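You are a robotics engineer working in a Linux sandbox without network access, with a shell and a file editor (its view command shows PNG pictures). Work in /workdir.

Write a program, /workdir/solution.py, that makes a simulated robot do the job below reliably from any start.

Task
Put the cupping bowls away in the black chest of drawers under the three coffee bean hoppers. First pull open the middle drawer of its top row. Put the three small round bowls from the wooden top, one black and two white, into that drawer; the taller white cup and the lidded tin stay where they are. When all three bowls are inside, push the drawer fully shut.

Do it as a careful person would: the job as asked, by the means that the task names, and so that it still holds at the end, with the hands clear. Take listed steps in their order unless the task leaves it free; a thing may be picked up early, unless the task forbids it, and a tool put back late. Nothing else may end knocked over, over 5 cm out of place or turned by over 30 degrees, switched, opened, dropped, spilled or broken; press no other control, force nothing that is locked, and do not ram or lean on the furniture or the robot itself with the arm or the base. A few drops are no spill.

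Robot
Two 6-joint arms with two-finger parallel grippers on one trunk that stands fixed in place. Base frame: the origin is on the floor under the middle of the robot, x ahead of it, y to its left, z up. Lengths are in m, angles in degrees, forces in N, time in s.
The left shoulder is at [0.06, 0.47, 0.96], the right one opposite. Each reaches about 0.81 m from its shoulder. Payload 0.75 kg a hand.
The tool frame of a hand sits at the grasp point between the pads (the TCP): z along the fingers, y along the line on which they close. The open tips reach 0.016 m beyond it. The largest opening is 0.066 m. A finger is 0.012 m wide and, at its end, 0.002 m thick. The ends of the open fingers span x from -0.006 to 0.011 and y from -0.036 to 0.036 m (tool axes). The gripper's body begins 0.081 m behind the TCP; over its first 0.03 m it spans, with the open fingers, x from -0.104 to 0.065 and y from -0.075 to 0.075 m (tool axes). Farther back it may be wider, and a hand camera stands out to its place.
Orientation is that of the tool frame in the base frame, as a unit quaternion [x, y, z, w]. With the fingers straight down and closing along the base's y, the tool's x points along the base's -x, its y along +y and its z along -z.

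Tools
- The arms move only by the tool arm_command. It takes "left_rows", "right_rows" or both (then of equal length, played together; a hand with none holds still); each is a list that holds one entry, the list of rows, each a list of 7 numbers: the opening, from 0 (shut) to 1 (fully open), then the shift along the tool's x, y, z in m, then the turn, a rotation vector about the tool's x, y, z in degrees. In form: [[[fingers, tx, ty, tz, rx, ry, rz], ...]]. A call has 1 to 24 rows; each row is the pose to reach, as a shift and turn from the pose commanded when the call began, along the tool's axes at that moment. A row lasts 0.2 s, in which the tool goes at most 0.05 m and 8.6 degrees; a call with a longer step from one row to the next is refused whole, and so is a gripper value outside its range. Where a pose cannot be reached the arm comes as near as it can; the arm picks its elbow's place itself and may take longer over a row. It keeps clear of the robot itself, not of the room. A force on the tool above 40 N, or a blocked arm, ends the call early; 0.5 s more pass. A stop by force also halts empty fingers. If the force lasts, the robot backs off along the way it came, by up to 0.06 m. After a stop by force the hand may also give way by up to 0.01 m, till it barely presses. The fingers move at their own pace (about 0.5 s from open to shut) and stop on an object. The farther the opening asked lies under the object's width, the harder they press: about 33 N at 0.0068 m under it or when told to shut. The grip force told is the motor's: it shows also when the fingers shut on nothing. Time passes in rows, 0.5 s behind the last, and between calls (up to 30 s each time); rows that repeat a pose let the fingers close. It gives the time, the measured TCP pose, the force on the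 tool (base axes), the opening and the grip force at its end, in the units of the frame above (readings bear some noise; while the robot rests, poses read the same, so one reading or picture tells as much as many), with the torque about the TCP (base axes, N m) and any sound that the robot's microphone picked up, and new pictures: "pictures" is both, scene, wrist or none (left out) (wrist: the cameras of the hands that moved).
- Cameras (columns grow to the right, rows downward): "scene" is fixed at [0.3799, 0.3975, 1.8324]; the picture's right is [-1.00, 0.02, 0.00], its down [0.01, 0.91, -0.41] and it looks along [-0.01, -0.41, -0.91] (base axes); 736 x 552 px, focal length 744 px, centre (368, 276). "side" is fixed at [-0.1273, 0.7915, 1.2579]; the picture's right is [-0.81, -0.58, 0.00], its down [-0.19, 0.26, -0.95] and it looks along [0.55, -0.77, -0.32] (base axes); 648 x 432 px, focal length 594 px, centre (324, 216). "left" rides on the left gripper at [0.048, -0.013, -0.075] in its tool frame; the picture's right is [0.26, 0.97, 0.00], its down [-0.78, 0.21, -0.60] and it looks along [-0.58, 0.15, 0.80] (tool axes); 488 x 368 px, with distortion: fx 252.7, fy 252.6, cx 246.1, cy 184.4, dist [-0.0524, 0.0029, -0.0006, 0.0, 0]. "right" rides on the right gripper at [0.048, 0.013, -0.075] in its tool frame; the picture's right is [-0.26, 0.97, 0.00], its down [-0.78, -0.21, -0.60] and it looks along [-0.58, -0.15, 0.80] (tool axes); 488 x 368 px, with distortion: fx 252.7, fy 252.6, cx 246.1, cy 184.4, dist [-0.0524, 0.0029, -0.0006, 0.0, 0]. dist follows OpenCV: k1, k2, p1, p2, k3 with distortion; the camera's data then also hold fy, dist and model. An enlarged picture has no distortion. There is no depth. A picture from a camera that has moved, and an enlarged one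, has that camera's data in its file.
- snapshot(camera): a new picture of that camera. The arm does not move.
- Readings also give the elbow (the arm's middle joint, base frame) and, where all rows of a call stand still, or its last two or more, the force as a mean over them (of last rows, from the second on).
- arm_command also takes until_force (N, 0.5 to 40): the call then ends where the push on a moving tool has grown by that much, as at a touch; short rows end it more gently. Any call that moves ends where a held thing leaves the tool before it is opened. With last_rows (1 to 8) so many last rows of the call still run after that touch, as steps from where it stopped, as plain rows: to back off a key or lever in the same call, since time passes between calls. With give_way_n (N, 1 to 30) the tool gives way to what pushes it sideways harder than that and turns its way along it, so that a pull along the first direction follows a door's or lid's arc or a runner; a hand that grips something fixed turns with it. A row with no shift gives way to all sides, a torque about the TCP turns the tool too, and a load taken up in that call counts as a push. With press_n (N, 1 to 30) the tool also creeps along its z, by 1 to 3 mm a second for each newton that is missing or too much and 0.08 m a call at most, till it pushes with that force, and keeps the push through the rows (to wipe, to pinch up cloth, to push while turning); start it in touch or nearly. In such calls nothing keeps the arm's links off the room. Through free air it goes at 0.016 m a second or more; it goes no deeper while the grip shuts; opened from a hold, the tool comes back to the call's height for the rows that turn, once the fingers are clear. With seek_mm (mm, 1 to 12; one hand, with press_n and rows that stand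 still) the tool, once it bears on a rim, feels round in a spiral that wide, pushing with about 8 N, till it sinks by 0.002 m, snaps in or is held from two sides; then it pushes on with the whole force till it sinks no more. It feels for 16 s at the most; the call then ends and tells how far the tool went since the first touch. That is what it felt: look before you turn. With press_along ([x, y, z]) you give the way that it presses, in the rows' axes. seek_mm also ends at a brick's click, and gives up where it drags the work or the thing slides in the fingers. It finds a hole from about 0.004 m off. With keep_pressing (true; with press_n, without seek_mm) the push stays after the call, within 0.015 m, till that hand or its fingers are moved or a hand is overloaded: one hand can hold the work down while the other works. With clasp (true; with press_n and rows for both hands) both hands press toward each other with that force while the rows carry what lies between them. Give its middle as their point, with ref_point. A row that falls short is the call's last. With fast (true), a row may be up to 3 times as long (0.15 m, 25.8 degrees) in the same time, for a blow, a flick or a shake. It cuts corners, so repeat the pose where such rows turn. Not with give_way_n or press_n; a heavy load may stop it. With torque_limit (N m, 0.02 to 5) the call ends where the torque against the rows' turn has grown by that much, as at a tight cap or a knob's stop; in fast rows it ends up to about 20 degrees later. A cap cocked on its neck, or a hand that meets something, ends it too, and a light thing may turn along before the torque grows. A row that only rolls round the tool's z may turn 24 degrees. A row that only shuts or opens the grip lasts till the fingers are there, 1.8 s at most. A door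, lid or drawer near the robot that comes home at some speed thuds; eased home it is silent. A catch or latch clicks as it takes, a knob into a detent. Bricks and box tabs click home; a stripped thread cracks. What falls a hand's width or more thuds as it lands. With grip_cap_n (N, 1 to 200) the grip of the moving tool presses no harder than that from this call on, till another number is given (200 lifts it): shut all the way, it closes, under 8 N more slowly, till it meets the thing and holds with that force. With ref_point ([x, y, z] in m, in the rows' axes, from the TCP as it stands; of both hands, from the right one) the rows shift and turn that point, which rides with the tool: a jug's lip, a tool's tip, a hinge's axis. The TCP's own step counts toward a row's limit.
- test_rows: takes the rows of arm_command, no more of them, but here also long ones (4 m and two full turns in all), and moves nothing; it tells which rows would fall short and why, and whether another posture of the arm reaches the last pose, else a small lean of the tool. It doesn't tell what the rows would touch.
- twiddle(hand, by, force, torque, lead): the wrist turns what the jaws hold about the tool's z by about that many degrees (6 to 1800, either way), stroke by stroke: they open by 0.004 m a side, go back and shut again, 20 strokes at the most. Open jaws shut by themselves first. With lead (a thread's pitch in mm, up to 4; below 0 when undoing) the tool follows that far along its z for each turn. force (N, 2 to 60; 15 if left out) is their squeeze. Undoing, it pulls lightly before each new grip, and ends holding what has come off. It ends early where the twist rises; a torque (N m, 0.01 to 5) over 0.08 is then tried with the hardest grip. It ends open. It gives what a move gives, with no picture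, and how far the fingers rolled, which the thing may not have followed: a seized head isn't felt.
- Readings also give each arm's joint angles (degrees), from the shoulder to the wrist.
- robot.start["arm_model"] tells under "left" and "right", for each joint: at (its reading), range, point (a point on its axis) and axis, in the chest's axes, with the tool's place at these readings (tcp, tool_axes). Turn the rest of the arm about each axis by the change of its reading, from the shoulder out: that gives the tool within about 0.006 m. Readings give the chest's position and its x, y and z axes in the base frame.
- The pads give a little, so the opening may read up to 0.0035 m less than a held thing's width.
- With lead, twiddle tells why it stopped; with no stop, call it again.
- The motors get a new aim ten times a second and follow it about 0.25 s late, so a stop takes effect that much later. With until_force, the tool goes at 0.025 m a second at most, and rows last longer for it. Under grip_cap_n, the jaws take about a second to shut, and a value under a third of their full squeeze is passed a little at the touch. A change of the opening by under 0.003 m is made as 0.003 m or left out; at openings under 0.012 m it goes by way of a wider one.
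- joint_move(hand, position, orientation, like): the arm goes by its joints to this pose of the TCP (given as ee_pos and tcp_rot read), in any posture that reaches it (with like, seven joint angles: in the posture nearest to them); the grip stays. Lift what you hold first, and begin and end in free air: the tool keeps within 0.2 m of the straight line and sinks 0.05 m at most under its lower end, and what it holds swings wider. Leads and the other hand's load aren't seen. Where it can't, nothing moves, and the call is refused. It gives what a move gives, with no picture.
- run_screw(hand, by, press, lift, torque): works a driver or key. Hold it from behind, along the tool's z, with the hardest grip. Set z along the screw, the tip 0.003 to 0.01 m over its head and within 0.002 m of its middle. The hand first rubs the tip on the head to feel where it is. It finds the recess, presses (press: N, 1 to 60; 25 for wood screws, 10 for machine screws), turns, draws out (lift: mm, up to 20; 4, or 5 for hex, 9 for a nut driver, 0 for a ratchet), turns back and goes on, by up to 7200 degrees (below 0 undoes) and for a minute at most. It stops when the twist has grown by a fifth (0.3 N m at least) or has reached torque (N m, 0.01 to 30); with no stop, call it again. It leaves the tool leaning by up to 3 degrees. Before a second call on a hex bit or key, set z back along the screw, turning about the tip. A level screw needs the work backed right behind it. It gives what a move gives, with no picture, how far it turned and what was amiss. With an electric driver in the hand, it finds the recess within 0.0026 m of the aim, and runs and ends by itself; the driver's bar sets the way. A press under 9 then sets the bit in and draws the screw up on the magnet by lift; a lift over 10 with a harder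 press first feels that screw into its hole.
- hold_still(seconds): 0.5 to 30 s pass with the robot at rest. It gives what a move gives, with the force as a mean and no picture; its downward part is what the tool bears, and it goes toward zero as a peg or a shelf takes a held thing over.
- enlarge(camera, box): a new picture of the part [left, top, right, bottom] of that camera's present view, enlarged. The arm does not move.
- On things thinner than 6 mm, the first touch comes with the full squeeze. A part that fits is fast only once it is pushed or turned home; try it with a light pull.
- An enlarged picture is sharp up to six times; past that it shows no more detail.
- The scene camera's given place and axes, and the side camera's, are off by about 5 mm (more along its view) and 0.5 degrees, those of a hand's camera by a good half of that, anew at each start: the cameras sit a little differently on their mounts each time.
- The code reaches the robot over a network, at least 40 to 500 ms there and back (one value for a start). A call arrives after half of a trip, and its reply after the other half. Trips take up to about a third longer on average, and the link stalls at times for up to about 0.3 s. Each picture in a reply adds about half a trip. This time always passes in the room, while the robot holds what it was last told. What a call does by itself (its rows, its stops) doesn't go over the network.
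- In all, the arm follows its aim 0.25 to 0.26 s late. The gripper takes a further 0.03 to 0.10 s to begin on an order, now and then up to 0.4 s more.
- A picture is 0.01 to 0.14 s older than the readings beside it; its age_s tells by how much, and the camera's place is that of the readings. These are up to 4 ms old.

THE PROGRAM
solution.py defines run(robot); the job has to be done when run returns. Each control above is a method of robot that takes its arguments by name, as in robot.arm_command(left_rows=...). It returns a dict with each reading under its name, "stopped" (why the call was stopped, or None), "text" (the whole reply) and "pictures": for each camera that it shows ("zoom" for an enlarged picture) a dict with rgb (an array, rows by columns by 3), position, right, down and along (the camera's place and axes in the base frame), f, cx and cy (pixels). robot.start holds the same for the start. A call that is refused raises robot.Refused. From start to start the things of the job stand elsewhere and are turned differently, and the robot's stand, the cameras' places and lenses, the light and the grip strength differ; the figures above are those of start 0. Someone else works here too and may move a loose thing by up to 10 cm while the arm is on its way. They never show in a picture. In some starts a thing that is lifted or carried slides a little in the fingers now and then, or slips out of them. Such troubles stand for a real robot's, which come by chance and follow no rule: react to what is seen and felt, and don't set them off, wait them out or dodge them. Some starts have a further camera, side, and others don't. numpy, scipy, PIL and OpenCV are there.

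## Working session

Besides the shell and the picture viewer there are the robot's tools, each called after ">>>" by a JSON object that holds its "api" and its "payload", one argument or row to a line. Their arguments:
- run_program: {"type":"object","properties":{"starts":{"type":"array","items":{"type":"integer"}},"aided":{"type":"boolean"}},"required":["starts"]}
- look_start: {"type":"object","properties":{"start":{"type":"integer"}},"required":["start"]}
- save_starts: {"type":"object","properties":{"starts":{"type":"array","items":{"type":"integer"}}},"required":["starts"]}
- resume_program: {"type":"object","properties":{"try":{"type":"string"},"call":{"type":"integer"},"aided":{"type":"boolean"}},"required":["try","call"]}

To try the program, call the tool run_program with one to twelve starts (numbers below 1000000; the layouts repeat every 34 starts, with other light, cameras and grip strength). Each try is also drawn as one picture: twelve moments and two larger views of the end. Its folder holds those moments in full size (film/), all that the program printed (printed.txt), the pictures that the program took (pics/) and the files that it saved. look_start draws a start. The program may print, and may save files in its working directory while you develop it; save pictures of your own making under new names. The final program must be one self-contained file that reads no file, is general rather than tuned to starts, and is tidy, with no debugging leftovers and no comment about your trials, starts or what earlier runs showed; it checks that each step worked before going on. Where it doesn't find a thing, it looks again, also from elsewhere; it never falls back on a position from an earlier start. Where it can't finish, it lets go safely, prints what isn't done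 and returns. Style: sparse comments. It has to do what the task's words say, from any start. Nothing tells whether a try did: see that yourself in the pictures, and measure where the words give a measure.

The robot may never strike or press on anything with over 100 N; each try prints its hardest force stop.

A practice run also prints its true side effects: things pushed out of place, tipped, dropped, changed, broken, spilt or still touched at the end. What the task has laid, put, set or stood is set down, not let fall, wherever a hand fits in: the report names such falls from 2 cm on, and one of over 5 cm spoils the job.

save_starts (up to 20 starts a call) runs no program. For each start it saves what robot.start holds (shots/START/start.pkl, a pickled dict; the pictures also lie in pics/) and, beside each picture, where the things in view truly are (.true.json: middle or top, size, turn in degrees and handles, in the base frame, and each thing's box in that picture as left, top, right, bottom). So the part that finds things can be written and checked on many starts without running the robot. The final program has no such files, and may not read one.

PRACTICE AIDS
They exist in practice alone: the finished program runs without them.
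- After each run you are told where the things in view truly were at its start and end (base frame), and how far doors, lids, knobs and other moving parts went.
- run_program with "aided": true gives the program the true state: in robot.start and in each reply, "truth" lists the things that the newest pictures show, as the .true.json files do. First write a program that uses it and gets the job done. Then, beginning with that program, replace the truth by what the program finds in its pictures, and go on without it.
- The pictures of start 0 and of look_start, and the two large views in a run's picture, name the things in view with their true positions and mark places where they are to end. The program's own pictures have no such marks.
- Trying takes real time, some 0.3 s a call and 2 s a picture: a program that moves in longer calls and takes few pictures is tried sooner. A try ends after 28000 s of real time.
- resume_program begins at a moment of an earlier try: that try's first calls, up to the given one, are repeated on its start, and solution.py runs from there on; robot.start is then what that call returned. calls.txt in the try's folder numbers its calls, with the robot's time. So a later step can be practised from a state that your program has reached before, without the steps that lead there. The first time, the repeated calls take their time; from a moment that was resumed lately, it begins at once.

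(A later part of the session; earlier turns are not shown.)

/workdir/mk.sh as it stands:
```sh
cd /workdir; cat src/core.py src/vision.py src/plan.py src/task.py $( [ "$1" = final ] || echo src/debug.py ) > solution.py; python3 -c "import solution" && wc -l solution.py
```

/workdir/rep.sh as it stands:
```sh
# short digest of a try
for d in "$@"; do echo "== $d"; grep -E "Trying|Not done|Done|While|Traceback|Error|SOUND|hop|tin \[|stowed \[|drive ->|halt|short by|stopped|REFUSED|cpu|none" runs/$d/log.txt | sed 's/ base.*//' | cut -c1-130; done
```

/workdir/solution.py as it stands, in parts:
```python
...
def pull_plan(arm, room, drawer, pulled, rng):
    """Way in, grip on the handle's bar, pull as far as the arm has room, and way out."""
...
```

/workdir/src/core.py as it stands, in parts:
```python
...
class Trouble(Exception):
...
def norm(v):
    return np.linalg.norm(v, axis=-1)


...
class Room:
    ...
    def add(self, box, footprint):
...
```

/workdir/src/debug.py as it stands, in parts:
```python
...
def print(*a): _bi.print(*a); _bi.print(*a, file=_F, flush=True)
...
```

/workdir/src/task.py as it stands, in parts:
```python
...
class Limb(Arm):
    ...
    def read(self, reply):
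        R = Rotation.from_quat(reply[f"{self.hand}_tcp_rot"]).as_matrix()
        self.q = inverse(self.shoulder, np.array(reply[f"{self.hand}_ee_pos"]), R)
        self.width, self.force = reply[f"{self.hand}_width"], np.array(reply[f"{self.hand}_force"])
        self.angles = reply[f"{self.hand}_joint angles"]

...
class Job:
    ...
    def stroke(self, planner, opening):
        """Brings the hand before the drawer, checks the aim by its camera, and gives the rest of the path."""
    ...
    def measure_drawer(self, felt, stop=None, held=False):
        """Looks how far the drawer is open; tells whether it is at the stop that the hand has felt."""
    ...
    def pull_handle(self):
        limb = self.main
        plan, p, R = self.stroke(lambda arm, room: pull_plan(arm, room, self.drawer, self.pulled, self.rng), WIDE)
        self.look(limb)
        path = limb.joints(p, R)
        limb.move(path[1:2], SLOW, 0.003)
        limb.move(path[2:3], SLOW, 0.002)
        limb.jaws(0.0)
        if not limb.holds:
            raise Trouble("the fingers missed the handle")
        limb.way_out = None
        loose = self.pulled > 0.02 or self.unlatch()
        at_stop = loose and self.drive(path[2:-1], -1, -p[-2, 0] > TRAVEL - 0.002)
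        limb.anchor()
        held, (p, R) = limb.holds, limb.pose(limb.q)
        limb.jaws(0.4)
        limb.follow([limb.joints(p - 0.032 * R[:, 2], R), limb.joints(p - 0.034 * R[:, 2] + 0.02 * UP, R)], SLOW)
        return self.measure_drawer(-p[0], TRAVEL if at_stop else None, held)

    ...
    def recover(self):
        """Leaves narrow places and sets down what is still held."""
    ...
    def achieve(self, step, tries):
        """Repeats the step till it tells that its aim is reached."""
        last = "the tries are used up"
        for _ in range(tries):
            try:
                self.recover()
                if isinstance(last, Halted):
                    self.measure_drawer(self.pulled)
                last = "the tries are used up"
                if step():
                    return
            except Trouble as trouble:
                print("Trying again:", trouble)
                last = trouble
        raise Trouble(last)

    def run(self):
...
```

>>> {"api": "run_program", "payload": {
  "starts": [148,132,141,150,155,136,137,139,140,143]
}}

```text
start 148: the program ran to its end; ended at 314 s after 140 calls; force stops 0; side effects: none; picture: runs/020_start148/film.png
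truly, at the start (base frame, m): top spare lid drawer middle [0.501, -0.522, 0.754], slid to 0.0 (shut 0.0, open 0.218); cupping bowl middle [0.158, -0.75, 0.93], turned -109.0 degrees; cupping bowl middle [0.258, -0.674, 0.93], turned -41.0 degrees; cupping bowl middle [0.24, -0.856, 0.93], turned 45.0 degrees; locker door nine middle [0.582, 0.369, 1.208], turned to 0.0 degrees (shut 0.0, open 95.0); kenya bean bin lever middle [0.572, -0.482, 1.166], turned to -0.0 degrees (shut 0.0, open 50.0); decaf bean bin lever middle [0.423, -0.63, 1.166], turned to -0.0 degrees (shut 0.0, open 50.0); locker door thirteen middle [0.582, 0.369, 0.982], turned to 0.0 degrees (shut 0.0, open 95.0); locker door five middle [0.582, 0.369, 1.432], turned to 0.0 degrees (shut 0.0, open 95.0); brazil bean bin lever middle [0.72, -0.333, 1.166], turned to -0.0 degrees (shut 0.0, open 50.0)
truly, at the end (base frame, m): top spare lid drawer middle [0.501, -0.522, 0.754], slid to -0.0 (shut 0.0, open 0.218); cupping bowl middle [0.469, -0.562, 0.726], turned -169.0 degrees; cupping bowl middle [0.569, -0.607, 0.726], turned -85.0 degrees; cupping bowl middle [0.558, -0.5, 0.726], turned -179.0 degrees; decaf bean bin lever middle [0.423, -0.63, 1.166], turned to -0.0 degrees (shut 0.0, open 50.0); kenya bean bin lever middle [0.572, -0.482, 1.166], turned to -0.0 degrees (shut 0.0, open 50.0); locker door nine middle [0.582, 0.369, 1.208], turned to 0.0 degrees (shut 0.0, open 95.0); locker door thirteen middle [0.582, 0.369, 0.982], turned to 0.0 degrees (shut 0.0, open 95.0); decaf bean bin hopper lid middle [0.492, -0.62, 1.466], turned to -0.0 degrees (shut 0.0, open 100.0)
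truly, parts that move: top spare lid drawer slides from 0 (shut) to 218 (open) mm: 0 at the start, 0 to 209.9 on the way, -0 at the end; locker door nine turns from 0 (shut) to 95 (open) degrees: 0 at the start, 0 to 0 on the way, 0 at the end; kenya bean bin lever turns from 0 (shut) to 50 (open) degrees: -0 at the start, -0 to -0 on the way, -0 at the end; decaf bean bin lever turns from 0 (shut) to 50 (open) degrees: -0 at the start, -0 to -0 on the way, -0 at the end; locker door thirteen turns from 0 (shut) to 95 (open) degrees: 0 at the start, 0 to 0 on the way, 0 at the end; locker door five turns from 0 (shut) to 95 (open) degrees: 0 at the start, 0 to 0 on the way, 0 at the end; brazil bean bin lever turns from 0 (shut) to 50 (open) degrees: -0 at the start, -0 to -0 on the way, -0 at the end; decaf bean bin hopper lid turns from 0 (shut) to 100 (open) degrees: -0 at the start, -0 to -0 on the way, -0 at the end
Trying again: the bowl is no longer where it was seen
Done: the three bowls are in the drawer and it is shut.
cpu 89 looks 39 MB 247

start 132: the program ran to its end; ended at 396 s after 176 calls; force stops 0; side effects: none; picture: runs/020_start132/film.png
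truly, at the start (base frame, m): top spare lid drawer middle [0.642, -0.168, 0.754], slid to 0.0 (shut 0.0, open 0.218); cupping bowl middle [0.357, -0.351, 0.93], turned 8.0 degrees; cupping bowl middle [0.462, -0.245, 0.93], turned 45.0 degrees; cupping bowl middle [0.458, -0.426, 0.93], turned 45.0 degrees; decaf bean bin lever middle [0.565, -0.276, 1.166], turned to -0.0 degrees (shut 0.0, open 50.0); refill tin lid middle [0.554, -0.479, 1.025], turned -135.0 degrees; refill tin middle [0.554, -0.479, 0.955], turned -135.0 degrees; top sachet drawer middle [0.43, -0.381, 0.754], slid to 0.0 (shut 0.0, open 0.218); decaf bean bin hopper lid middle [0.634, -0.266, 1.466], turned to -0.0 degrees (shut 0.0, open 100.0)
truly, at the end (base frame, m): top spare lid drawer middle [0.642, -0.168, 0.754], slid to -0.0 (shut 0.0, open 0.218); cupping bowl middle [0.689, -0.137, 0.726], turned 154.0 degrees; cupping bowl middle [0.733, -0.236, 0.726], turned 68.0 degrees; cupping bowl middle [0.627, -0.226, 0.726], turned 85.0 degrees; refill tin lid middle [0.554, -0.479, 1.025], turned -135.0 degrees; refill tin middle [0.554, -0.479, 0.955], turned -135.0 degrees; decaf bean bin lever middle [0.565, -0.276, 1.166], turned to -0.0 degrees (shut 0.0, open 50.0); top sachet drawer middle [0.43, -0.381, 0.754], slid to 0.0 (shut 0.0, open 0.218)
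truly, parts that move: top spare lid drawer slides from 0 (shut) to 218 (open) mm: 0 at the start, 0 to 218.4 on the way, -0 at the end; decaf bean bin lever turns from 0 (shut) to 50 (open) degrees: -0 at the start, -0 to -0 on the way, -0 at the end; top sachet drawer slides from 0 (shut) to 218 (open) mm: 0 at the start, 0 to 0 on the way, 0 at the end; decaf bean bin hopper lid turns from 0 (shut) to 100 (open) degrees: -0 at the start, -0 to -0 on the way, -0 at the end; kenya bean bin lever turns from 0 (shut) to 50 (open) degrees: -0 at the start, -0 to -0 on the way, -0 at the end; brazil bean bin lever turns from 0 (shut) to 50 (open) degrees: -0 at the start, -0 to -0 on the way, -0 at the end; second spare lid drawer slides from 0 (shut) to 218 (open) mm: 0 at the start, 0 to 0 on the way, 0 at the end; second sachet drawer slides from 0 (shut) to 218 (open) mm: 0 at the start, 0 to 0 on the way, 0 at the end
Done: the three bowls are in the drawer and it is shut.
cpu 83 looks 37 MB 222

start 141: the program ran to its end; ended at 308 s after 145 calls; force stops 0; side effects: none; picture: runs/020_start141/film.png
truly, at the start (base frame, m): top spare lid drawer middle [0.642, -0.169, 0.754], slid to 0.0 (shut 0.0, open 0.218); cupping bowl middle [0.347, -0.452, 0.93], turned 135.0 degrees; cupping bowl middle [0.501, -0.369, 0.93], turned 115.0 degrees; cupping bowl middle [0.439, -0.527, 0.93], turned 47.0 degrees; decaf bean bin lever middle [0.565, -0.277, 1.166], turned to -0.0 degrees (shut 0.0, open 50.0); refill tin lid middle [0.552, -0.581, 1.025], turned -135.0 degrees; refill tin middle [0.552, -0.581, 0.955], turned -135.0 degrees; top sachet drawer middle [0.43, -0.381, 0.754], slid to 0.0 (shut 0.0, open 0.218); locker door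 thirteen middle [0.724, 0.722, 0.982], turned to 0.0 degrees (shut 0.0, open 95.0)
truly, at the end (base frame, m): top spare lid drawer middle [0.642, -0.169, 0.754], slid to -0.0 (shut 0.0, open 0.218); cupping bowl middle [0.61, -0.209, 0.726], turned -87.0 degrees; cupping bowl middle [0.72, -0.242, 0.726], turned 114.0 degrees; cupping bowl middle [0.686, -0.133, 0.726], turned -173.0 degrees; refill tin lid middle [0.552, -0.581, 1.025], turned -135.0 degrees; refill tin middle [0.552, -0.581, 0.955], turned -135.0 degrees; decaf bean bin lever middle [0.565, -0.277, 1.166], turned to -0.0 degrees (shut 0.0, open 50.0); top sachet drawer middle [0.43, -0.381, 0.754], slid to 0.0 (shut 0.0, open 0.218)
truly, parts that move: top spare lid drawer slides from 0 (shut) to 218 (open) mm: 0 at the start, 0 to 218.4 on the way, -0 at the end; decaf bean bin lever turns from 0 (shut) to 50 (open) degrees: -0 at the start, -0 to -0 on the way, -0 at the end; top sachet drawer slides from 0 (shut) to 218 (open) mm: 0 at the start, 0 to 0 on the way, 0 at the end; locker door thirteen turns from 0 (shut) to 95 (open) degrees: 0 at the start, 0 to 0 on the way, 0 at the end; kenya bean bin lever turns from 0 (shut) to 50 (open) degrees: -0 at the start, -0 to -0 on the way, -0 at the end; brazil bean bin lever turns from 0 (shut) to 50 (open) degrees: -0 at the start, -0 to -0 on the way, -0 at the end; decaf bean bin hopper lid turns from 0 (shut) to 100 (open) degrees: -0 at the start, -0 to -0 on the way, -0 at the end; second spare lid drawer slides from 0 (shut) to 218 (open) mm: 0 at the start, 0 to 0 on the way, 0 at the end
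Done: the three bowls are in the drawer and it is shut.
cpu 81 looks 35 MB 222

start 150: the program ran to its end; ended at 378 s after 151 calls; force stops 0; side effects: none; picture: runs/020_start150/film.png
truly, at the start (base frame, m): top spare lid drawer middle [0.642, -0.169, 0.754], slid to 0.0 (shut 0.0, open 0.218); cupping bowl middle [0.316, -0.428, 0.93], turned 153.0 degrees; cupping bowl middle [0.459, -0.337, 0.93], turned -45.0 degrees; cupping bowl middle [0.433, -0.504, 0.93], turned 45.0 degrees; decaf bean bin lever middle [0.565, -0.277, 1.166], turned to -0.0 degrees (shut 0.0, open 50.0); refill tin lid middle [0.528, -0.557, 1.025], turned -135.0 degrees; refill tin middle [0.528, -0.557, 0.955], turned -135.0 degrees; top sachet drawer middle [0.43, -0.381, 0.754], slid to 0.0 (shut 0.0, open 0.218)
truly, at the end (base frame, m): top spare lid drawer middle [0.642, -0.169, 0.754], slid to -0.0 (shut 0.0, open 0.218); cupping bowl middle [0.689, -0.136, 0.726], turned 152.0 degrees; cupping bowl middle [0.716, -0.24, 0.726], turned -33.0 degrees; cupping bowl middle [0.612, -0.221, 0.726], turned -70.0 degrees; refill tin lid middle [0.528, -0.557, 1.025], turned -135.0 degrees; refill tin middle [0.528, -0.557, 0.955], turned -135.0 degrees; decaf bean bin lever middle [0.565, -0.277, 1.166], turned to -0.0 degrees (shut 0.0, open 50.0); top sachet drawer middle [0.43, -0.381, 0.754], slid to 0.0 (shut 0.0, open 0.218)
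truly, parts that move: top spare lid drawer slides from 0 (shut) to 218 (open) mm: 0 at the start, 0 to 218.4 on the way, -0 at the end; decaf bean bin lever turns from 0 (shut) to 50 (open) degrees: -0 at the start, -0 to -0 on the way, -0 at the end; top sachet drawer slides from 0 (shut) to 218 (open) mm: 0 at the start, 0 to 0 on the way, 0 at the end; kenya bean bin lever turns from 0 (shut) to 50 (open) degrees: -0 at the start, -0 to -0 on the way, -0 at the end; brazil bean bin lever turns from 0 (shut) to 50 (open) degrees: -0 at the start, -0 to -0 on the way, -0 at the end; decaf bean bin hopper lid turns from 0 (shut) to 100 (open) degrees: -0 at the start, -0 to -0 on the way, -0 at the end; second spare lid drawer slides from 0 (shut) to 218 (open) mm: 0 at the start, 0 to 0 on the way, 0 at the end; second sachet drawer slides from 0 (shut) to 218 (open) mm: 0 at the start, 0 to 0 on the way, 0 at the end
Done: the three bowls are in the drawer and it is shut.
cpu 82 looks 37 MB 230

start 155: the program ran to its end; ended at 327 s after 141 calls; force stops 0; side effects: none; picture: runs/020_start155/film.png
truly, at the start (base frame, m): top spare lid drawer middle [0.642, -0.169, 0.754], slid to 0.0 (shut 0.0, open 0.218); cupping bowl middle [0.472, -0.363, 0.93], turned -129.0 degrees; cupping bowl middle [0.492, -0.215, 0.93], turned 45.0 degrees; cupping bowl middle [0.361, -0.42, 0.93], turned -60.0 degrees; decaf bean bin lever middle [0.565, -0.277, 1.166], turned to -0.0 degrees (shut 0.0, open 50.0); refill tin lid middle [0.584, -0.448, 1.025], turned -135.0 degrees; refill tin middle [0.584, -0.448, 0.955], turned -135.0 degrees; top sachet drawer middle [0.43, -0.381, 0.754], slid to 0.0 (shut 0.0, open 0.218); locker door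 thirteen middle [0.724, 0.722, 0.982], turned to 0.0 degrees (shut 0.0, open 95.0); kenya bean bin lever middle [0.713, -0.128, 1.166], turned to -0.0 degrees (shut 0.0, open 50.0); decaf bean bin hopper lid middle [0.634, -0.266, 1.466], turned to -0.0 degrees (shut 0.0, open 100.0)
truly, at the end (base frame, m): top spare lid drawer middle [0.642, -0.169, 0.754], slid to -0.0 (shut 0.0, open 0.218); cupping bowl middle [0.684, -0.128, 0.726], turned -40.0 degrees; cupping bowl middle [0.719, -0.233, 0.726], turned 66.0 degrees; cupping bowl middle [0.608, -0.203, 0.726], turned 72.0 degrees; refill tin lid middle [0.584, -0.448, 1.025], turned -135.0 degrees; decaf bean bin lever middle [0.565, -0.277, 1.166], turned to -0.0 degrees (shut 0.0, open 50.0); refill tin middle [0.584, -0.448, 0.955], turned -135.0 degrees; top sachet drawer middle [0.43, -0.381, 0.754], slid to 0.0 (shut 0.0, open 0.218)
truly, parts that move: top spare lid drawer slides from 0 (shut) to 218 (open) mm: 0 at the start, 0 to 218.4 on the way, -0 at the end; decaf bean bin lever turns from 0 (shut) to 50 (open) degrees: -0 at the start, -0 to -0 on the way, -0 at the end; top sachet drawer slides from 0 (shut) to 218 (open) mm: 0 at the start, 0 to 0 on the way, 0 at the end; locker door thirteen turns from 0 (shut) to 95 (open) degrees: 0 at the start, 0 to 0 on the way, 0 at the end; kenya bean bin lever turns from 0 (shut) to 50 (open) degrees: -0 at the start, -0 to -0 on the way, -0 at the end; decaf bean bin hopper lid turns from 0 (shut) to 100 (open) degrees: -0 at the start, -0 to -0 on the way, -0 at the end; brazil bean bin lever turns from 0 (shut) to 50 (open) degrees: -0 at the start, -0 to -0 on the way, -0 at the end; second spare lid drawer slides from 0 (shut) to 218 (open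) mm: 0 at the start, 0 to 0 on the way, 0 at the end
Done: the three bowls are in the drawer and it is shut.
cpu 80 looks 35 MB 223

start 136: the program ran to its end; ended at 432 s after 190 calls; force stops 0; side effects: none; picture: runs/020_start136/film.png
truly, at the start (base frame, m): top spare lid drawer middle [0.573, 0.235, 0.754], slid to 0.0 (shut 0.0, open 0.218); cupping bowl middle [0.48, -0.07, 0.93], turned 162.0 degrees; cupping bowl middle [0.5, 0.066, 0.93], turned 90.0 degrees; cupping bowl middle [0.625, -0.064, 0.93], turned 90.0 degrees; decaf bean bin lever middle [0.595, 0.104, 1.166], turned to -0.0 degrees (shut 0.0, open 50.0); kenya bean bin lever middle [0.595, 0.314, 1.166], turned to -0.0 degrees (shut 0.0, open 50.0)
truly, at the end (base frame, m): top spare lid drawer middle [0.573, 0.235, 0.754], slid to -0.0 (shut 0.0, open 0.218); cupping bowl middle [0.576, 0.183, 0.726], turned 105.0 degrees; cupping bowl middle [0.664, 0.232, 0.726], turned 94.0 degrees; cupping bowl middle [0.574, 0.294, 0.726], turned -109.0 degrees; kenya bean bin lever middle [0.595, 0.314, 1.166], turned to -0.0 degrees (shut 0.0, open 50.0); bean cup middle [0.62, 0.58, 0.955], turned 90.0 degrees
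truly, parts that move: top spare lid drawer slides from 0 (shut) to 218 (open) mm: 0 at the start, 0 to 218.4 on the way, -0 at the end; decaf bean bin lever turns from 0 (shut) to 50 (open) degrees: -0 at the start, -0 to -0 on the way, -0 at the end; kenya bean bin lever turns from 0 (shut) to 50 (open) degrees: -0 at the start, -0 to -0 on the way, -0 at the end; decaf bean bin hopper lid turns from 0 (shut) to 100 (open) degrees: -0 at the start, -0 to -0 on the way, -0 at the end; top sachet drawer slides from 0 (shut) to 218 (open) mm: 0 at the start, 0 to 0 on the way, 0 at the end; second spare lid drawer slides from 0 (shut) to 218 (open) mm: 0 at the start, 0 to 0 on the way, 0 at the end; top napkin drawer slides from 0 (shut) to 218 (open) mm: 0 at the start, 0 to 0 on the way, 0 at the end; second napkin drawer slides from 0 (shut) to 218 (open) mm: 0 at the start, 0 to 0 on the way, 0 at the end
Done: the three bowls are in the drawer and it is shut.
cpu 106 looks 47 MB 276

start 137: the program ran to its end; ended at 341 s after 156 calls; force stops 0; side effects: none; picture: runs/020_start137/film.png
truly, at the start (base frame, m): top spare lid drawer middle [0.522, 0.501, 0.754], slid to 0.0 (shut 0.0, open 0.218); cupping bowl middle [0.687, 0.241, 0.93], turned -109.0 degrees; cupping bowl middle [0.545, 0.374, 0.93], turned 135.0 degrees; cupping bowl middle [0.725, 0.371, 0.93], turned 135.0 degrees; kenya bean bin lever middle [0.482, 0.572, 1.166], turned to -0.0 degrees (shut 0.0, open 50.0); brazil bean bin lever middle [0.333, 0.721, 1.166], turned to -0.0 degrees (shut 0.0, open 50.0); decaf bean bin lever middle [0.63, 0.424, 1.166], turned to -0.0 degrees (shut 0.0, open 50.0)
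truly, at the end (base frame, m): top spare lid drawer middle [0.522, 0.501, 0.754], slid to -0.0 (shut 0.0, open 0.218); cupping bowl middle [0.493, 0.537, 0.726], turned 64.0 degrees; cupping bowl middle [0.588, 0.592, 0.726], turned -128.0 degrees; cupping bowl middle [0.578, 0.482, 0.726], turned 83.0 degrees; kenya bean bin lever middle [0.482, 0.572, 1.166], turned to -0.0 degrees (shut 0.0, open 50.0); brazil bean bin lever middle [0.333, 0.721, 1.166], turned to -0.0 degrees (shut 0.0, open 50.0); bean cup middle [0.311, 0.778, 0.955], turned 135.0 degrees; decaf bean bin lever middle [0.63, 0.424, 1.166], turned to -0.0 degrees (shut 0.0, open 50.0); kenya bean bin hopper lid middle [0.471, 0.641, 1.466], turned to -0.0 degrees (shut 0.0, open 100.0)
truly, parts that move: top spare lid drawer slides from 0 (shut) to 218 (open) mm: 0 at the start, 0 to 218.4 on the way, -0 at the end; kenya bean bin lever turns from 0 (shut) to 50 (open) degrees: -0 at the start, -0 to -0 on the way, -0 at the end; brazil bean bin lever turns from 0 (shut) to 50 (open) degrees: -0 at the start, -0 to -0 on the way, -0 at the end; decaf bean bin lever turns from 0 (shut) to 50 (open) degrees: -0 at the start, -0 to -0 on the way, -0 at the end; kenya bean bin hopper lid turns from 0 (shut) to 100 (open) degrees: -0 at the start, -0 to -0 on the way, -0 at the end; top napkin drawer slides from 0 (shut) to 218 (open) mm: 0 at the start, 0 to 0 on the way, 0 at the end; decaf bean bin hopper lid turns from 0 (shut) to 100 (open) degrees: -0 at the start, -0 to -0 on the way, -0 at the end; top sachet drawer slides from 0 (shut) to 218 (open) mm: 0 at the start, 0 to 0 on the way, 0 at the end
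Done: the three bowls are in the drawer and it is shut.
cpu 98 looks 41 MB 246

start 139: the program ran to its end; ended at 637 s after 226 calls; force stops 0; side effects: none; picture: runs/020_start139/film.png
truly, at the start (base frame, m): top spare lid drawer middle [0.623, 0.185, 0.754], slid to 0.0 (shut 0.0, open 0.218); cupping bowl middle [0.542, -0.131, 0.93], turned 18.0 degrees; cupping bowl middle [0.55, 0.035, 0.93], turned 90.0 degrees; cupping bowl middle [0.675, -0.095, 0.93], turned 90.0 degrees; kenya bean bin lever middle [0.645, 0.264, 1.166], turned to -0.0 degrees (shut 0.0, open 50.0); decaf bean bin lever middle [0.645, 0.054, 1.166], turned to -0.0 degrees (shut 0.0, open 50.0)
truly, at the end (base frame, m): top spare lid drawer middle [0.623, 0.185, 0.754], slid to -0.0 (shut 0.0, open 0.218); cupping bowl middle [0.63, 0.24, 0.726], turned -153.0 degrees; cupping bowl middle [0.723, 0.192, 0.726], turned 154.0 degrees; cupping bowl middle [0.635, 0.138, 0.726], turned 65.0 degrees; brazil bean bin lever middle [0.645, 0.474, 1.166], turned to -0.0 degrees (shut 0.0, open 50.0); locker door ten middle [0.251, 0.873, 1.208], turned to 0.0 degrees (shut 0.0, open 95.0); locker door fourteen middle [0.251, 0.873, 0.982], turned to 0.0 degrees (shut 0.0, open 95.0); kenya bean bin lever middle [0.645, 0.264, 1.166], turned to -0.0 degrees (shut 0.0, open 50.0)
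truly, parts that move: top spare lid drawer slides from 0 (shut) to 218 (open) mm: 0 at the start, 0 to 216.6 on the way, -0 at the end; kenya bean bin lever turns from 0 (shut) to 50 (open) degrees: -0 at the start, -0 to -0 on the way, -0 at the end; decaf bean bin lever turns from 0 (shut) to 50 (open) degrees: -0 at the start, -0 to -0 on the way, -0 at the end; brazil bean bin lever turns from 0 (shut) to 50 (open) degrees: -0 at the start, -0 to -0 on the way, -0 at the end; locker door ten turns from 0 (shut) to 95 (open) degrees: 0 at the start, 0 to 0 on the way, 0 at the end; locker door fourteen turns from 0 (shut) to 95 (open) degrees: 0 at the start, 0 to 0 on the way, 0 at the end; decaf bean bin hopper lid turns from 0 (shut) to 100 (open) degrees: -0 at the start, -0 to -0 on the way, -0 at the end; top sachet drawer slides from 0 (shut) to 218 (open) mm: 0 at the start, 0 to 0 on the way, 0 at the end
Trying again: the bowl is no longer where it was seen
Done: the three bowls are in the drawer and it is shut.
cpu 177 looks 64 MB 279

start 140: the program ran to its end; ended at 494 s after 218 calls; force stops 0; side effects: none; picture: runs/020_start140/film.png
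truly, at the start (base frame, m): top spare lid drawer middle [0.573, 0.135, 0.754], slid to 0.0 (shut 0.0, open 0.218); cupping bowl middle [0.52, -0.093, 0.93], turned 90.0 degrees; cupping bowl middle [0.5, 0.027, 0.93], turned 90.0 degrees; cupping bowl middle [0.6, -0.219, 0.93], turned 98.0 degrees; kenya bean bin lever middle [0.595, 0.214, 1.166], turned to -0.0 degrees (shut 0.0, open 50.0); decaf bean bin lever middle [0.595, 0.004, 1.166], turned to -0.0 degrees (shut 0.0, open 50.0); brazil bean bin lever middle [0.595, 0.424, 1.166], turned to -0.0 degrees (shut 0.0, open 50.0)
truly, at the end (base frame, m): top spare lid drawer middle [0.573, 0.135, 0.754], slid to -0.0 (shut 0.0, open 0.218); cupping bowl middle [0.577, 0.192, 0.726], turned -57.0 degrees; cupping bowl middle [0.663, 0.138, 0.726], turned -180.0 degrees; cupping bowl middle [0.573, 0.084, 0.726], turned 85.0 degrees; brazil bean bin lever middle [0.595, 0.424, 1.166], turned to -0.0 degrees (shut 0.0, open 50.0); locker door ten middle [0.201, 0.823, 1.208], turned to 0.0 degrees (shut 0.0, open 95.0); locker door fourteen middle [0.201, 0.823, 0.982], turned to 0.0 degrees (shut 0.0, open 95.0); locker door eleven middle [0.401, 0.823, 1.208], turned to 0.0 degrees (shut 0.0, open 95.0); locker door fifteen middle [0.401, 0.823, 0.982], turned to 0.0 degrees (shut 0.0, open 95.0); bean cup middle [0.62, 0.48, 0.955], turned 90.0 degrees; kenya bean bin lever middle [0.595, 0.214, 1.166], turned to -0.0 degrees (shut 0.0, open 50.0); locker door nine middle [0.001, 0.823, 1.208], turned to 0.0 degrees (shut 0.0, open 95.0)
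truly, parts that move: top spare lid drawer slides from 0 (shut) to 218 (open) mm: 0 at the start, 0 to 218.4 on the way, -0 at the end; kenya bean bin lever turns from 0 (shut) to 50 (open) degrees: -0 at the start, -0 to -0 on the way, -0 at the end; decaf bean bin lever turns from 0 (shut) to 50 (open) degrees: -0 at the start, -0 to -0 on the way, -0 at the end; brazil bean bin lever turns from 0 (shut) to 50 (open) degrees: -0 at the start, -0 to -0 on the way, -0 at the end; locker door ten turns from 0 (shut) to 95 (open) degrees: 0 at the start, 0 to 0 on the way, 0 at the end; locker door fourteen turns from 0 (shut) to 95 (open) degrees: 0 at the start, 0 to 0 on the way, 0 at the end; locker door eleven turns from 0 (shut) to 95 (open) degrees: 0 at the start, 0 to 0 on the way, 0 at the end; locker door fifteen turns from 0 (shut) to 95 (open) degrees: 0 at the start, 0 to 0 on the way, 0 at the end
Done: the three bowls are in the drawer and it is shut.
cpu 137 looks 55 MB 277

start 143: the program ran to its end; ended at 521 s after 232 calls; force stops 0; side effects: none; picture: runs/020_start143/film.png
truly, at the start (base frame, m): top spare lid drawer middle [0.573, 0.135, 0.754], slid to 0.0 (shut 0.0, open 0.218); cupping bowl middle [0.486, -0.132, 0.93], turned -113.0 degrees; cupping bowl middle [0.5, 0.014, 0.93], turned 90.0 degrees; cupping bowl middle [0.732, -0.202, 0.93], turned 18.0 degrees; decaf bean bin lever middle [0.595, 0.004, 1.166], turned to -0.0 degrees (shut 0.0, open 50.0); kenya bean bin lever middle [0.595, 0.214, 1.166], turned to -0.0 degrees (shut 0.0, open 50.0); brazil bean bin lever middle [0.595, 0.424, 1.166], turned to -0.0 degrees (shut 0.0, open 50.0)
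truly, at the end (base frame, m): top spare lid drawer middle [0.573, 0.135, 0.754], slid to -0.0 (shut 0.0, open 0.218); cupping bowl middle [0.582, 0.191, 0.726], turned 84.0 degrees; cupping bowl middle [0.675, 0.14, 0.726], turned 151.0 degrees; cupping bowl middle [0.576, 0.093, 0.726], turned 26.0 degrees; brazil bean bin lever middle [0.595, 0.424, 1.166], turned to -0.0 degrees (shut 0.0, open 50.0); locker door ten middle [0.201, 0.823, 1.208], turned to 0.0 degrees (shut 0.0, open 95.0); locker door fourteen middle [0.201, 0.823, 0.982], turned to 0.0 degrees (shut 0.0, open 95.0); locker door eleven middle [0.401, 0.823, 1.208], turned to 0.0 degrees (shut 0.0, open 95.0); locker door fifteen middle [0.401, 0.823, 0.982], turned to 0.0 degrees (shut 0.0, open 95.0); bean cup middle [0.62, 0.48, 0.955], turned 90.0 degrees; kenya bean bin lever middle [0.595, 0.214, 1.166], turned to -0.0 degrees (shut 0.0, open 50.0); locker door nine middle [0.001, 0.823, 1.208], turned to 0.0 degrees (shut 0.0, open 95.0)
truly, parts that move: top spare lid drawer slides from 0 (shut) to 218 (open) mm: 0 at the start, 0 to 218.4 on the way, -0 at the end; decaf bean bin lever turns from 0 (shut) to 50 (open) degrees: -0 at the start, -0 to -0 on the way, -0 at the end; kenya bean bin lever turns from 0 (shut) to 50 (open) degrees: -0 at the start, -0 to -0 on the way, -0 at the end; brazil bean bin lever turns from 0 (shut) to 50 (open) degrees: -0 at the start, -0 to -0 on the way, -0 at the end; locker door ten turns from 0 (shut) to 95 (open) degrees: 0 at the start, 0 to 0 on the way, 0 at the end; locker door fourteen turns from 0 (shut) to 95 (open) degrees: 0 at the start, 0 to 0 on the way, 0 at the end; locker door eleven turns from 0 (shut) to 95 (open) degrees: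 0 at the start, 0 to 0 on the way, 0 at the end; locker door fifteen turns from 0 (shut) to 95 (open) degrees: 0 at the start, 0 to 0 on the way, 0 at the end
Done: the three bowls are in the drawer and it is shut.
cpu 144 looks 56 MB 276
```

```bash
cd /workdir; for s in 139 143; do echo == $s; grep -E "TAKE|SET_DOWN|STOW|hop|Trying|tin \[|stowed \[|drive ->|plan stow" runs/020_start$s/log.txt | sed 's/ base.*//; s/np\.[a-z0-9]*//g' | cut -c1-100 | awk '/plan stow/{printf "g%s ", $7; next}{print}'; done; python3 - <<'E'
import re,glob,numpy as np
for f in sorted(glob.glob('/workdir/runs/020*/log.txt')):
    t=open(f).read()
    F=[np.linalg.norm(eval(m)) for l in t.split('\n') if ' mv ' in l for m in re.findall(r'F (\[.*?\])',l)]
    el=[int(x) for x in re.findall(r' el (\d+)',t)]
    rg=[int(x) for x in re.findall(r"'gap', (-?\d+)",t)]
    print(f[14:27],'F 50/95/max',np.percentile(F,[50,95,100]).round(),'elbow',sorted(el)[:3],'takes',t.count('TAKE'),'route gaps',sorted(rg)[:3], 'none',t.count(' none '))
E
```

```text
== 139
  32.3  bowls [[67, -151], [61, -316], [193, -280]] tin [293, -250]
  72.0   drive -> False
 108.9   drive -> True
 126.6  bowls [[65, -151], [61, -316], [192, -279]] tin [292, -249]
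g15  126.6 TAKE left 0 -1.0 0.7824919107582994
 153.2 STOW 2
 186.3  stowed [[5, 5]]
 194.9  bowls [[60, -315], [192, -279]] tin [294, -250]
g16 g16 g17  194.9   hop ((0.018467886031561367), 'right', (5), (12))
 222.0  bowls [[61, -316], [192, -279]] tin [293, -251]
 222.0 TAKE right 0 1 0.8377580409572782
 243.6 SET_DOWN right
 276.8  bowls [[60, -166], [192, -279]] tin [294, -250]
g16 g16 g15  276.8 TAKE left 0 -1.0 0.4664612242213813
Trying again: the bowl is no longer where it was seen
 303.7  bowls [[79, -256], [192, -279]] tin [294, -250]
g16 g16 g-1 g18  303.7   hop ((0.01800166849751736), 'right', (4), (11))
 335.9  bowls [[80, -255], [193, -279]] tin [293, -250]
 335.9 TAKE right 0 1 0.6981317007977318
 355.8 SET_DOWN right
 382.6  bowls [[58, -212], [192, -279]] tin [294, -250]
g16 g16 g12  382.6 TAKE left 0 -1.0 0.6527605078862085
 417.5 STOW 1
 454.4  stowed [[4, 5], [-87, 56]]
 463.7  bowls [[192, -279]] tin [292, -249]
g16  463.7   hop ((0.007448193112695666), 'right', (4), (0))
 490.1  bowls [[192, -279]] tin [293, -251]
 490.1 TAKE right 0 1 -0.8377580409572782
 508.3 SET_DOWN right
 537.3  bowls [[60, -204]] tin [294, -250]
g11  537.3 TAKE left 0 1.0 0.6058072854412748
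 561.5 STOW 0
 593.8  stowed [[-84, -47], [6, 7], [-84, 53]]
 621.2   drive -> True
== 143
  36.3  bowls [[64, -122], [53, -268], [297, -337]] tin [290, -223]
  66.7   drive -> False
 100.9   drive -> True
 116.0  bowls [[64, -122], [53, -267], [297, -338]] tin [291, -222]
g13  116.0 TAKE left 0 -1.0 0.7570964476573816
 143.1 STOW 2
 175.6  stowed [[5, 4]]
 183.1  bowls [[53, -267], [298, -337]] tin [291, -221]
g16 g16 g3 g18  183.1   hop ((0.021035182164489543), 'right', (6), (14))
 213.1  bowls [[55, -266], [299, -336]] tin [291, -222]
 213.1 TAKE right 0 -1 -0.6981317007977318
 233.0 SET_DOWN right
 261.2  bowls [[60, -104], [298, -336]] tin [291, -221]
g16 g16 g18  261.2 TAKE left 0 -1.0 0.3896671382467769
 290.8 STOW 1
 325.6  stowed [[-85, 57], [9, 4]]
 333.0  bowls [[298, -336]] tin [291, -222]
g16  333.0   hop ((0.0068535632534646555), 'right', (6), (12))
 356.4  bowls [[298, -336]] tin [291, -222]
 356.4 TAKE right 0 1 0.8377580409572782
 374.2 SET_DOWN right
 404.9  bowls [[58, -114]] tin [291, -221]
g16  404.9 TAKE left 0 1.0 0.30890501478603377
 430.5 STOW 0
 457.6  stowed [[-88, -44], [8, 6], [-85, 58]]
 474.7   drive -> False
 504.0   drive -> True
020_start132/ F 50/95/max [17. 31. 34.] elbow [45, 46, 54] takes 3 route gaps [6, 9, 23] none 0
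020_start136/ F 50/95/max [12. 23. 31.] elbow [59, 59, 60] takes 4 route gaps [-5, 4, 17] none 0
020_start137/ F 50/95/max [12. 25. 29.] elbow [55, 56, 56] takes 4 route gaps [11, 13, 16] none 0
020_start139/ F 50/95/max [13. 24. 31.] elbow [55, 55, 56] takes 7 route gaps [5, 5, 19] none 0
020_start140/ F 50/95/max [11. 21. 26.] elbow [59, 60, 60] takes 5 route gaps [7, 15, 17] none 0
020_start141/ F 50/95/max [14. 27. 28.] elbow [45, 48, 50] takes 3 route gaps [12, 20, 21] none 0
020_start143/ F 50/95/max [13. 26. 34.] elbow [51, 52, 53] takes 5 route gaps [5, 9, 18] none 0
020_start148/ F 50/95/max [ 9. 14. 21.] elbow [75, 97, 99] takes 4 route gaps [-1, 10, 14] none 0
020_start150/ F 50/95/max [13. 27. 30.] elbow [46, 48, 50] takes 3 route gaps [7, 15, 20] none 0
020_start155/ F 50/95/max [14. 30. 34.] elbow [45, 48, 49] takes 3 route gaps [12, 22, 26] none 0
```

```bash
cd /workdir && grep -B7 -A2 -E "'gap', -[0-9]" runs/020_start136/log.txt runs/020_start148/log.txt | cut -d/ -f3- | cut -c9-170; awk 'length>120{print FILENAME": "FNR": "length}' src/core.py src/vision.py src/plan.py src/task.py; python3 -m pyflakes --version; sh mk.sh final; python3 - <<'E'
import ast,re,collections
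src=open('/workdir/solution.py').read();t=ast.parse(src)
names=collections.Counter(re.findall(r'[A-Za-z_][A-Za-z_0-9]*',src))
defs=set()
for n in ast.walk(t):
    if isinstance(n,(ast.FunctionDef,ast.ClassDef)): defs.add(n.name)
    if isinstance(n,ast.Name) and isinstance(n.ctx,ast.Store): defs.add(n.id)
    if isinstance(n,ast.Attribute) and isinstance(n.ctx,ast.Store): defs.add(n.attr)
    if isinstance(n,ast.arg): defs.add(n.arg)
print([d for d in defs if names[d]<2])
for f in ast.walk(t):
    if isinstance(f,ast.FunctionDef):
        st={n.id for n in ast.walk(f) if isinstance(n,ast.Name) and isinstance(n.ctx,ast.Store)}|{a.arg for a in f.args.args}
        ld={n.id for n in ast.walk(f) if isinstance(n,ast.Name) and isinstance(n.ctx,ast.Load)}
        u=st-ld-{'_','self'}
        if u: print(f.name,u)
E
```

```text
 280.6    jaws 0.0 w 0.0048
 282.2    mv r at [203, -343, 965] err [1, -1, -17] [-1, 1, 0] F [-7, -5, -9] w 5 lead [0, -24, -9, 0, -1, 1] el 62 
 283.3    mv r at [202, -342, 970] err [0, 0, -12] [-1, 1, 0] F [20, 13, -4] w 5 lead [1, -34, 0, 1, -8, 1] el 62 
 284.3    mv r at [203, -341, 982] err [0, 1, 0] [0, 0, 0] F [24, 18, 0] w 5 lead [0, -33, -2, -2, -3, 4] el 63 
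 284.3     grip sc 16 tilt -56 lean -11 centre [-6, -43, 7]
 284.3   look 32 right sc 15 chg [-2, 0, -1] [1, -2, -1] pulled 217 place [430, 236] -0.2 off [10, -1, 4, -24, -7, -9]
 284.3 SET_DOWN right
 284.3    route ends [-5, 23] ('gap', -5, 'len', 212) [50, 34, 74, -35, 19, -115]
 288.2    mv r at [75, -207, 971] err [0, 0, -4] [-1, 0, 0] F [2, 3, 4] w 5 lead [2, -5, 1, -11, -7, 13] el 74 
 288.2     grip sc 15 tilt -52 lean -8 centre [-2, -43, 3]

   0.9    anchor left lead [0, -4, -2, 0, 0, 0] 
   1.6    anchor right lead [0, -4, -1, 0, 0, 0] 
   1.6 PARK left
   1.6    route ends [-1, 35] ('gap', -1, 'len', 82) [-15, -30, 105, 0, 105, 0]
   6.9    mv l at [-703, 468, 1126] err [-2, -1, -1] [0, 0, 0] F [8, 5, 6] w 66 lead [-6, -10, 0, -2, 1, -2] el 105 
   6.9 PARK right
1566 solution.py
[]
pull_handle {'plan'}
python3.13: No module named pyflakes
```

```bash
cd /workdir && python3 - <<'E'
def sub(path, pairs):
    s=open(path).read()
    for a,b in pairs:
        assert s.count(a)==1,(path,a,s.count(a))
        s=s.replace(a,b)
    open(path,'w').write(s)
sub('src/task.py',[
('        plan, p, R = self.stroke(lambda arm, room: pull_plan(','        _, p, R = self.stroke(lambda arm, room: pull_plan('),
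('''        last = "the tries are used up"
        for _ in range(tries):
            try:
                self.recover()
                if isinstance(last, Halted):
                    self.measure_drawer(self.pulled)
                last = "the tries are used up"
                if step():
                    return
            except Trouble as trouble:
                print("Trying again:", trouble)
                last = trouble
        raise Trouble(last)
''','''        last = None
        for _ in range(tries):
            try:
                self.recover()
                if isinstance(last, Halted):
                    self.measure_drawer(self.pulled)
                last = None
                if step():
                    return
            except (Trouble, self.robot.Refused) as trouble:
                print("Trying again:", trouble)
                last = trouble
        raise Trouble(last or "the tries are used up")
'''),
])
s=open('src/core.py').read()
if not s.startswith('"""'):
    open('src/core.py','w').write('"""Opens the top middle drawer, sets the three cupping bowls in it and pushes it shut."""\n'+s)
E
sh mk.sh final && grep -n "#" solution.py | grep -v -- "-----" ; grep -n -E "open\(|pickle|print\(|import " solution.py; awk 'length>120' solution.py; md5sum solution.py
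```

```text
1567 solution.py
13:# Furniture frame: origin on the floor under the shut drawer's handle, u into the chest, v to its left.
29:STRETCHED = rad(60)  # With a straighter elbow the joints' friction reads as a force near the arm's limit.
1210:            # A rim and the lid look alike, so the bowls are blanked out before the lid is sought.
2:from collections import namedtuple
3:from copy import copy
5:import cv2
6:import numpy as np
7:from scipy.spatial.transform import Rotation
201:        for i, row in enumerate(footprint(u[:, None], v[None, :]).astype(np.float32)):
1537:                print("Trying again:", trouble)
1555:                print("While withdrawing:", trouble)
1567:    print(outcome)
f68f4de63384b9f2a2b690e0f6634fbb  solution.py
```

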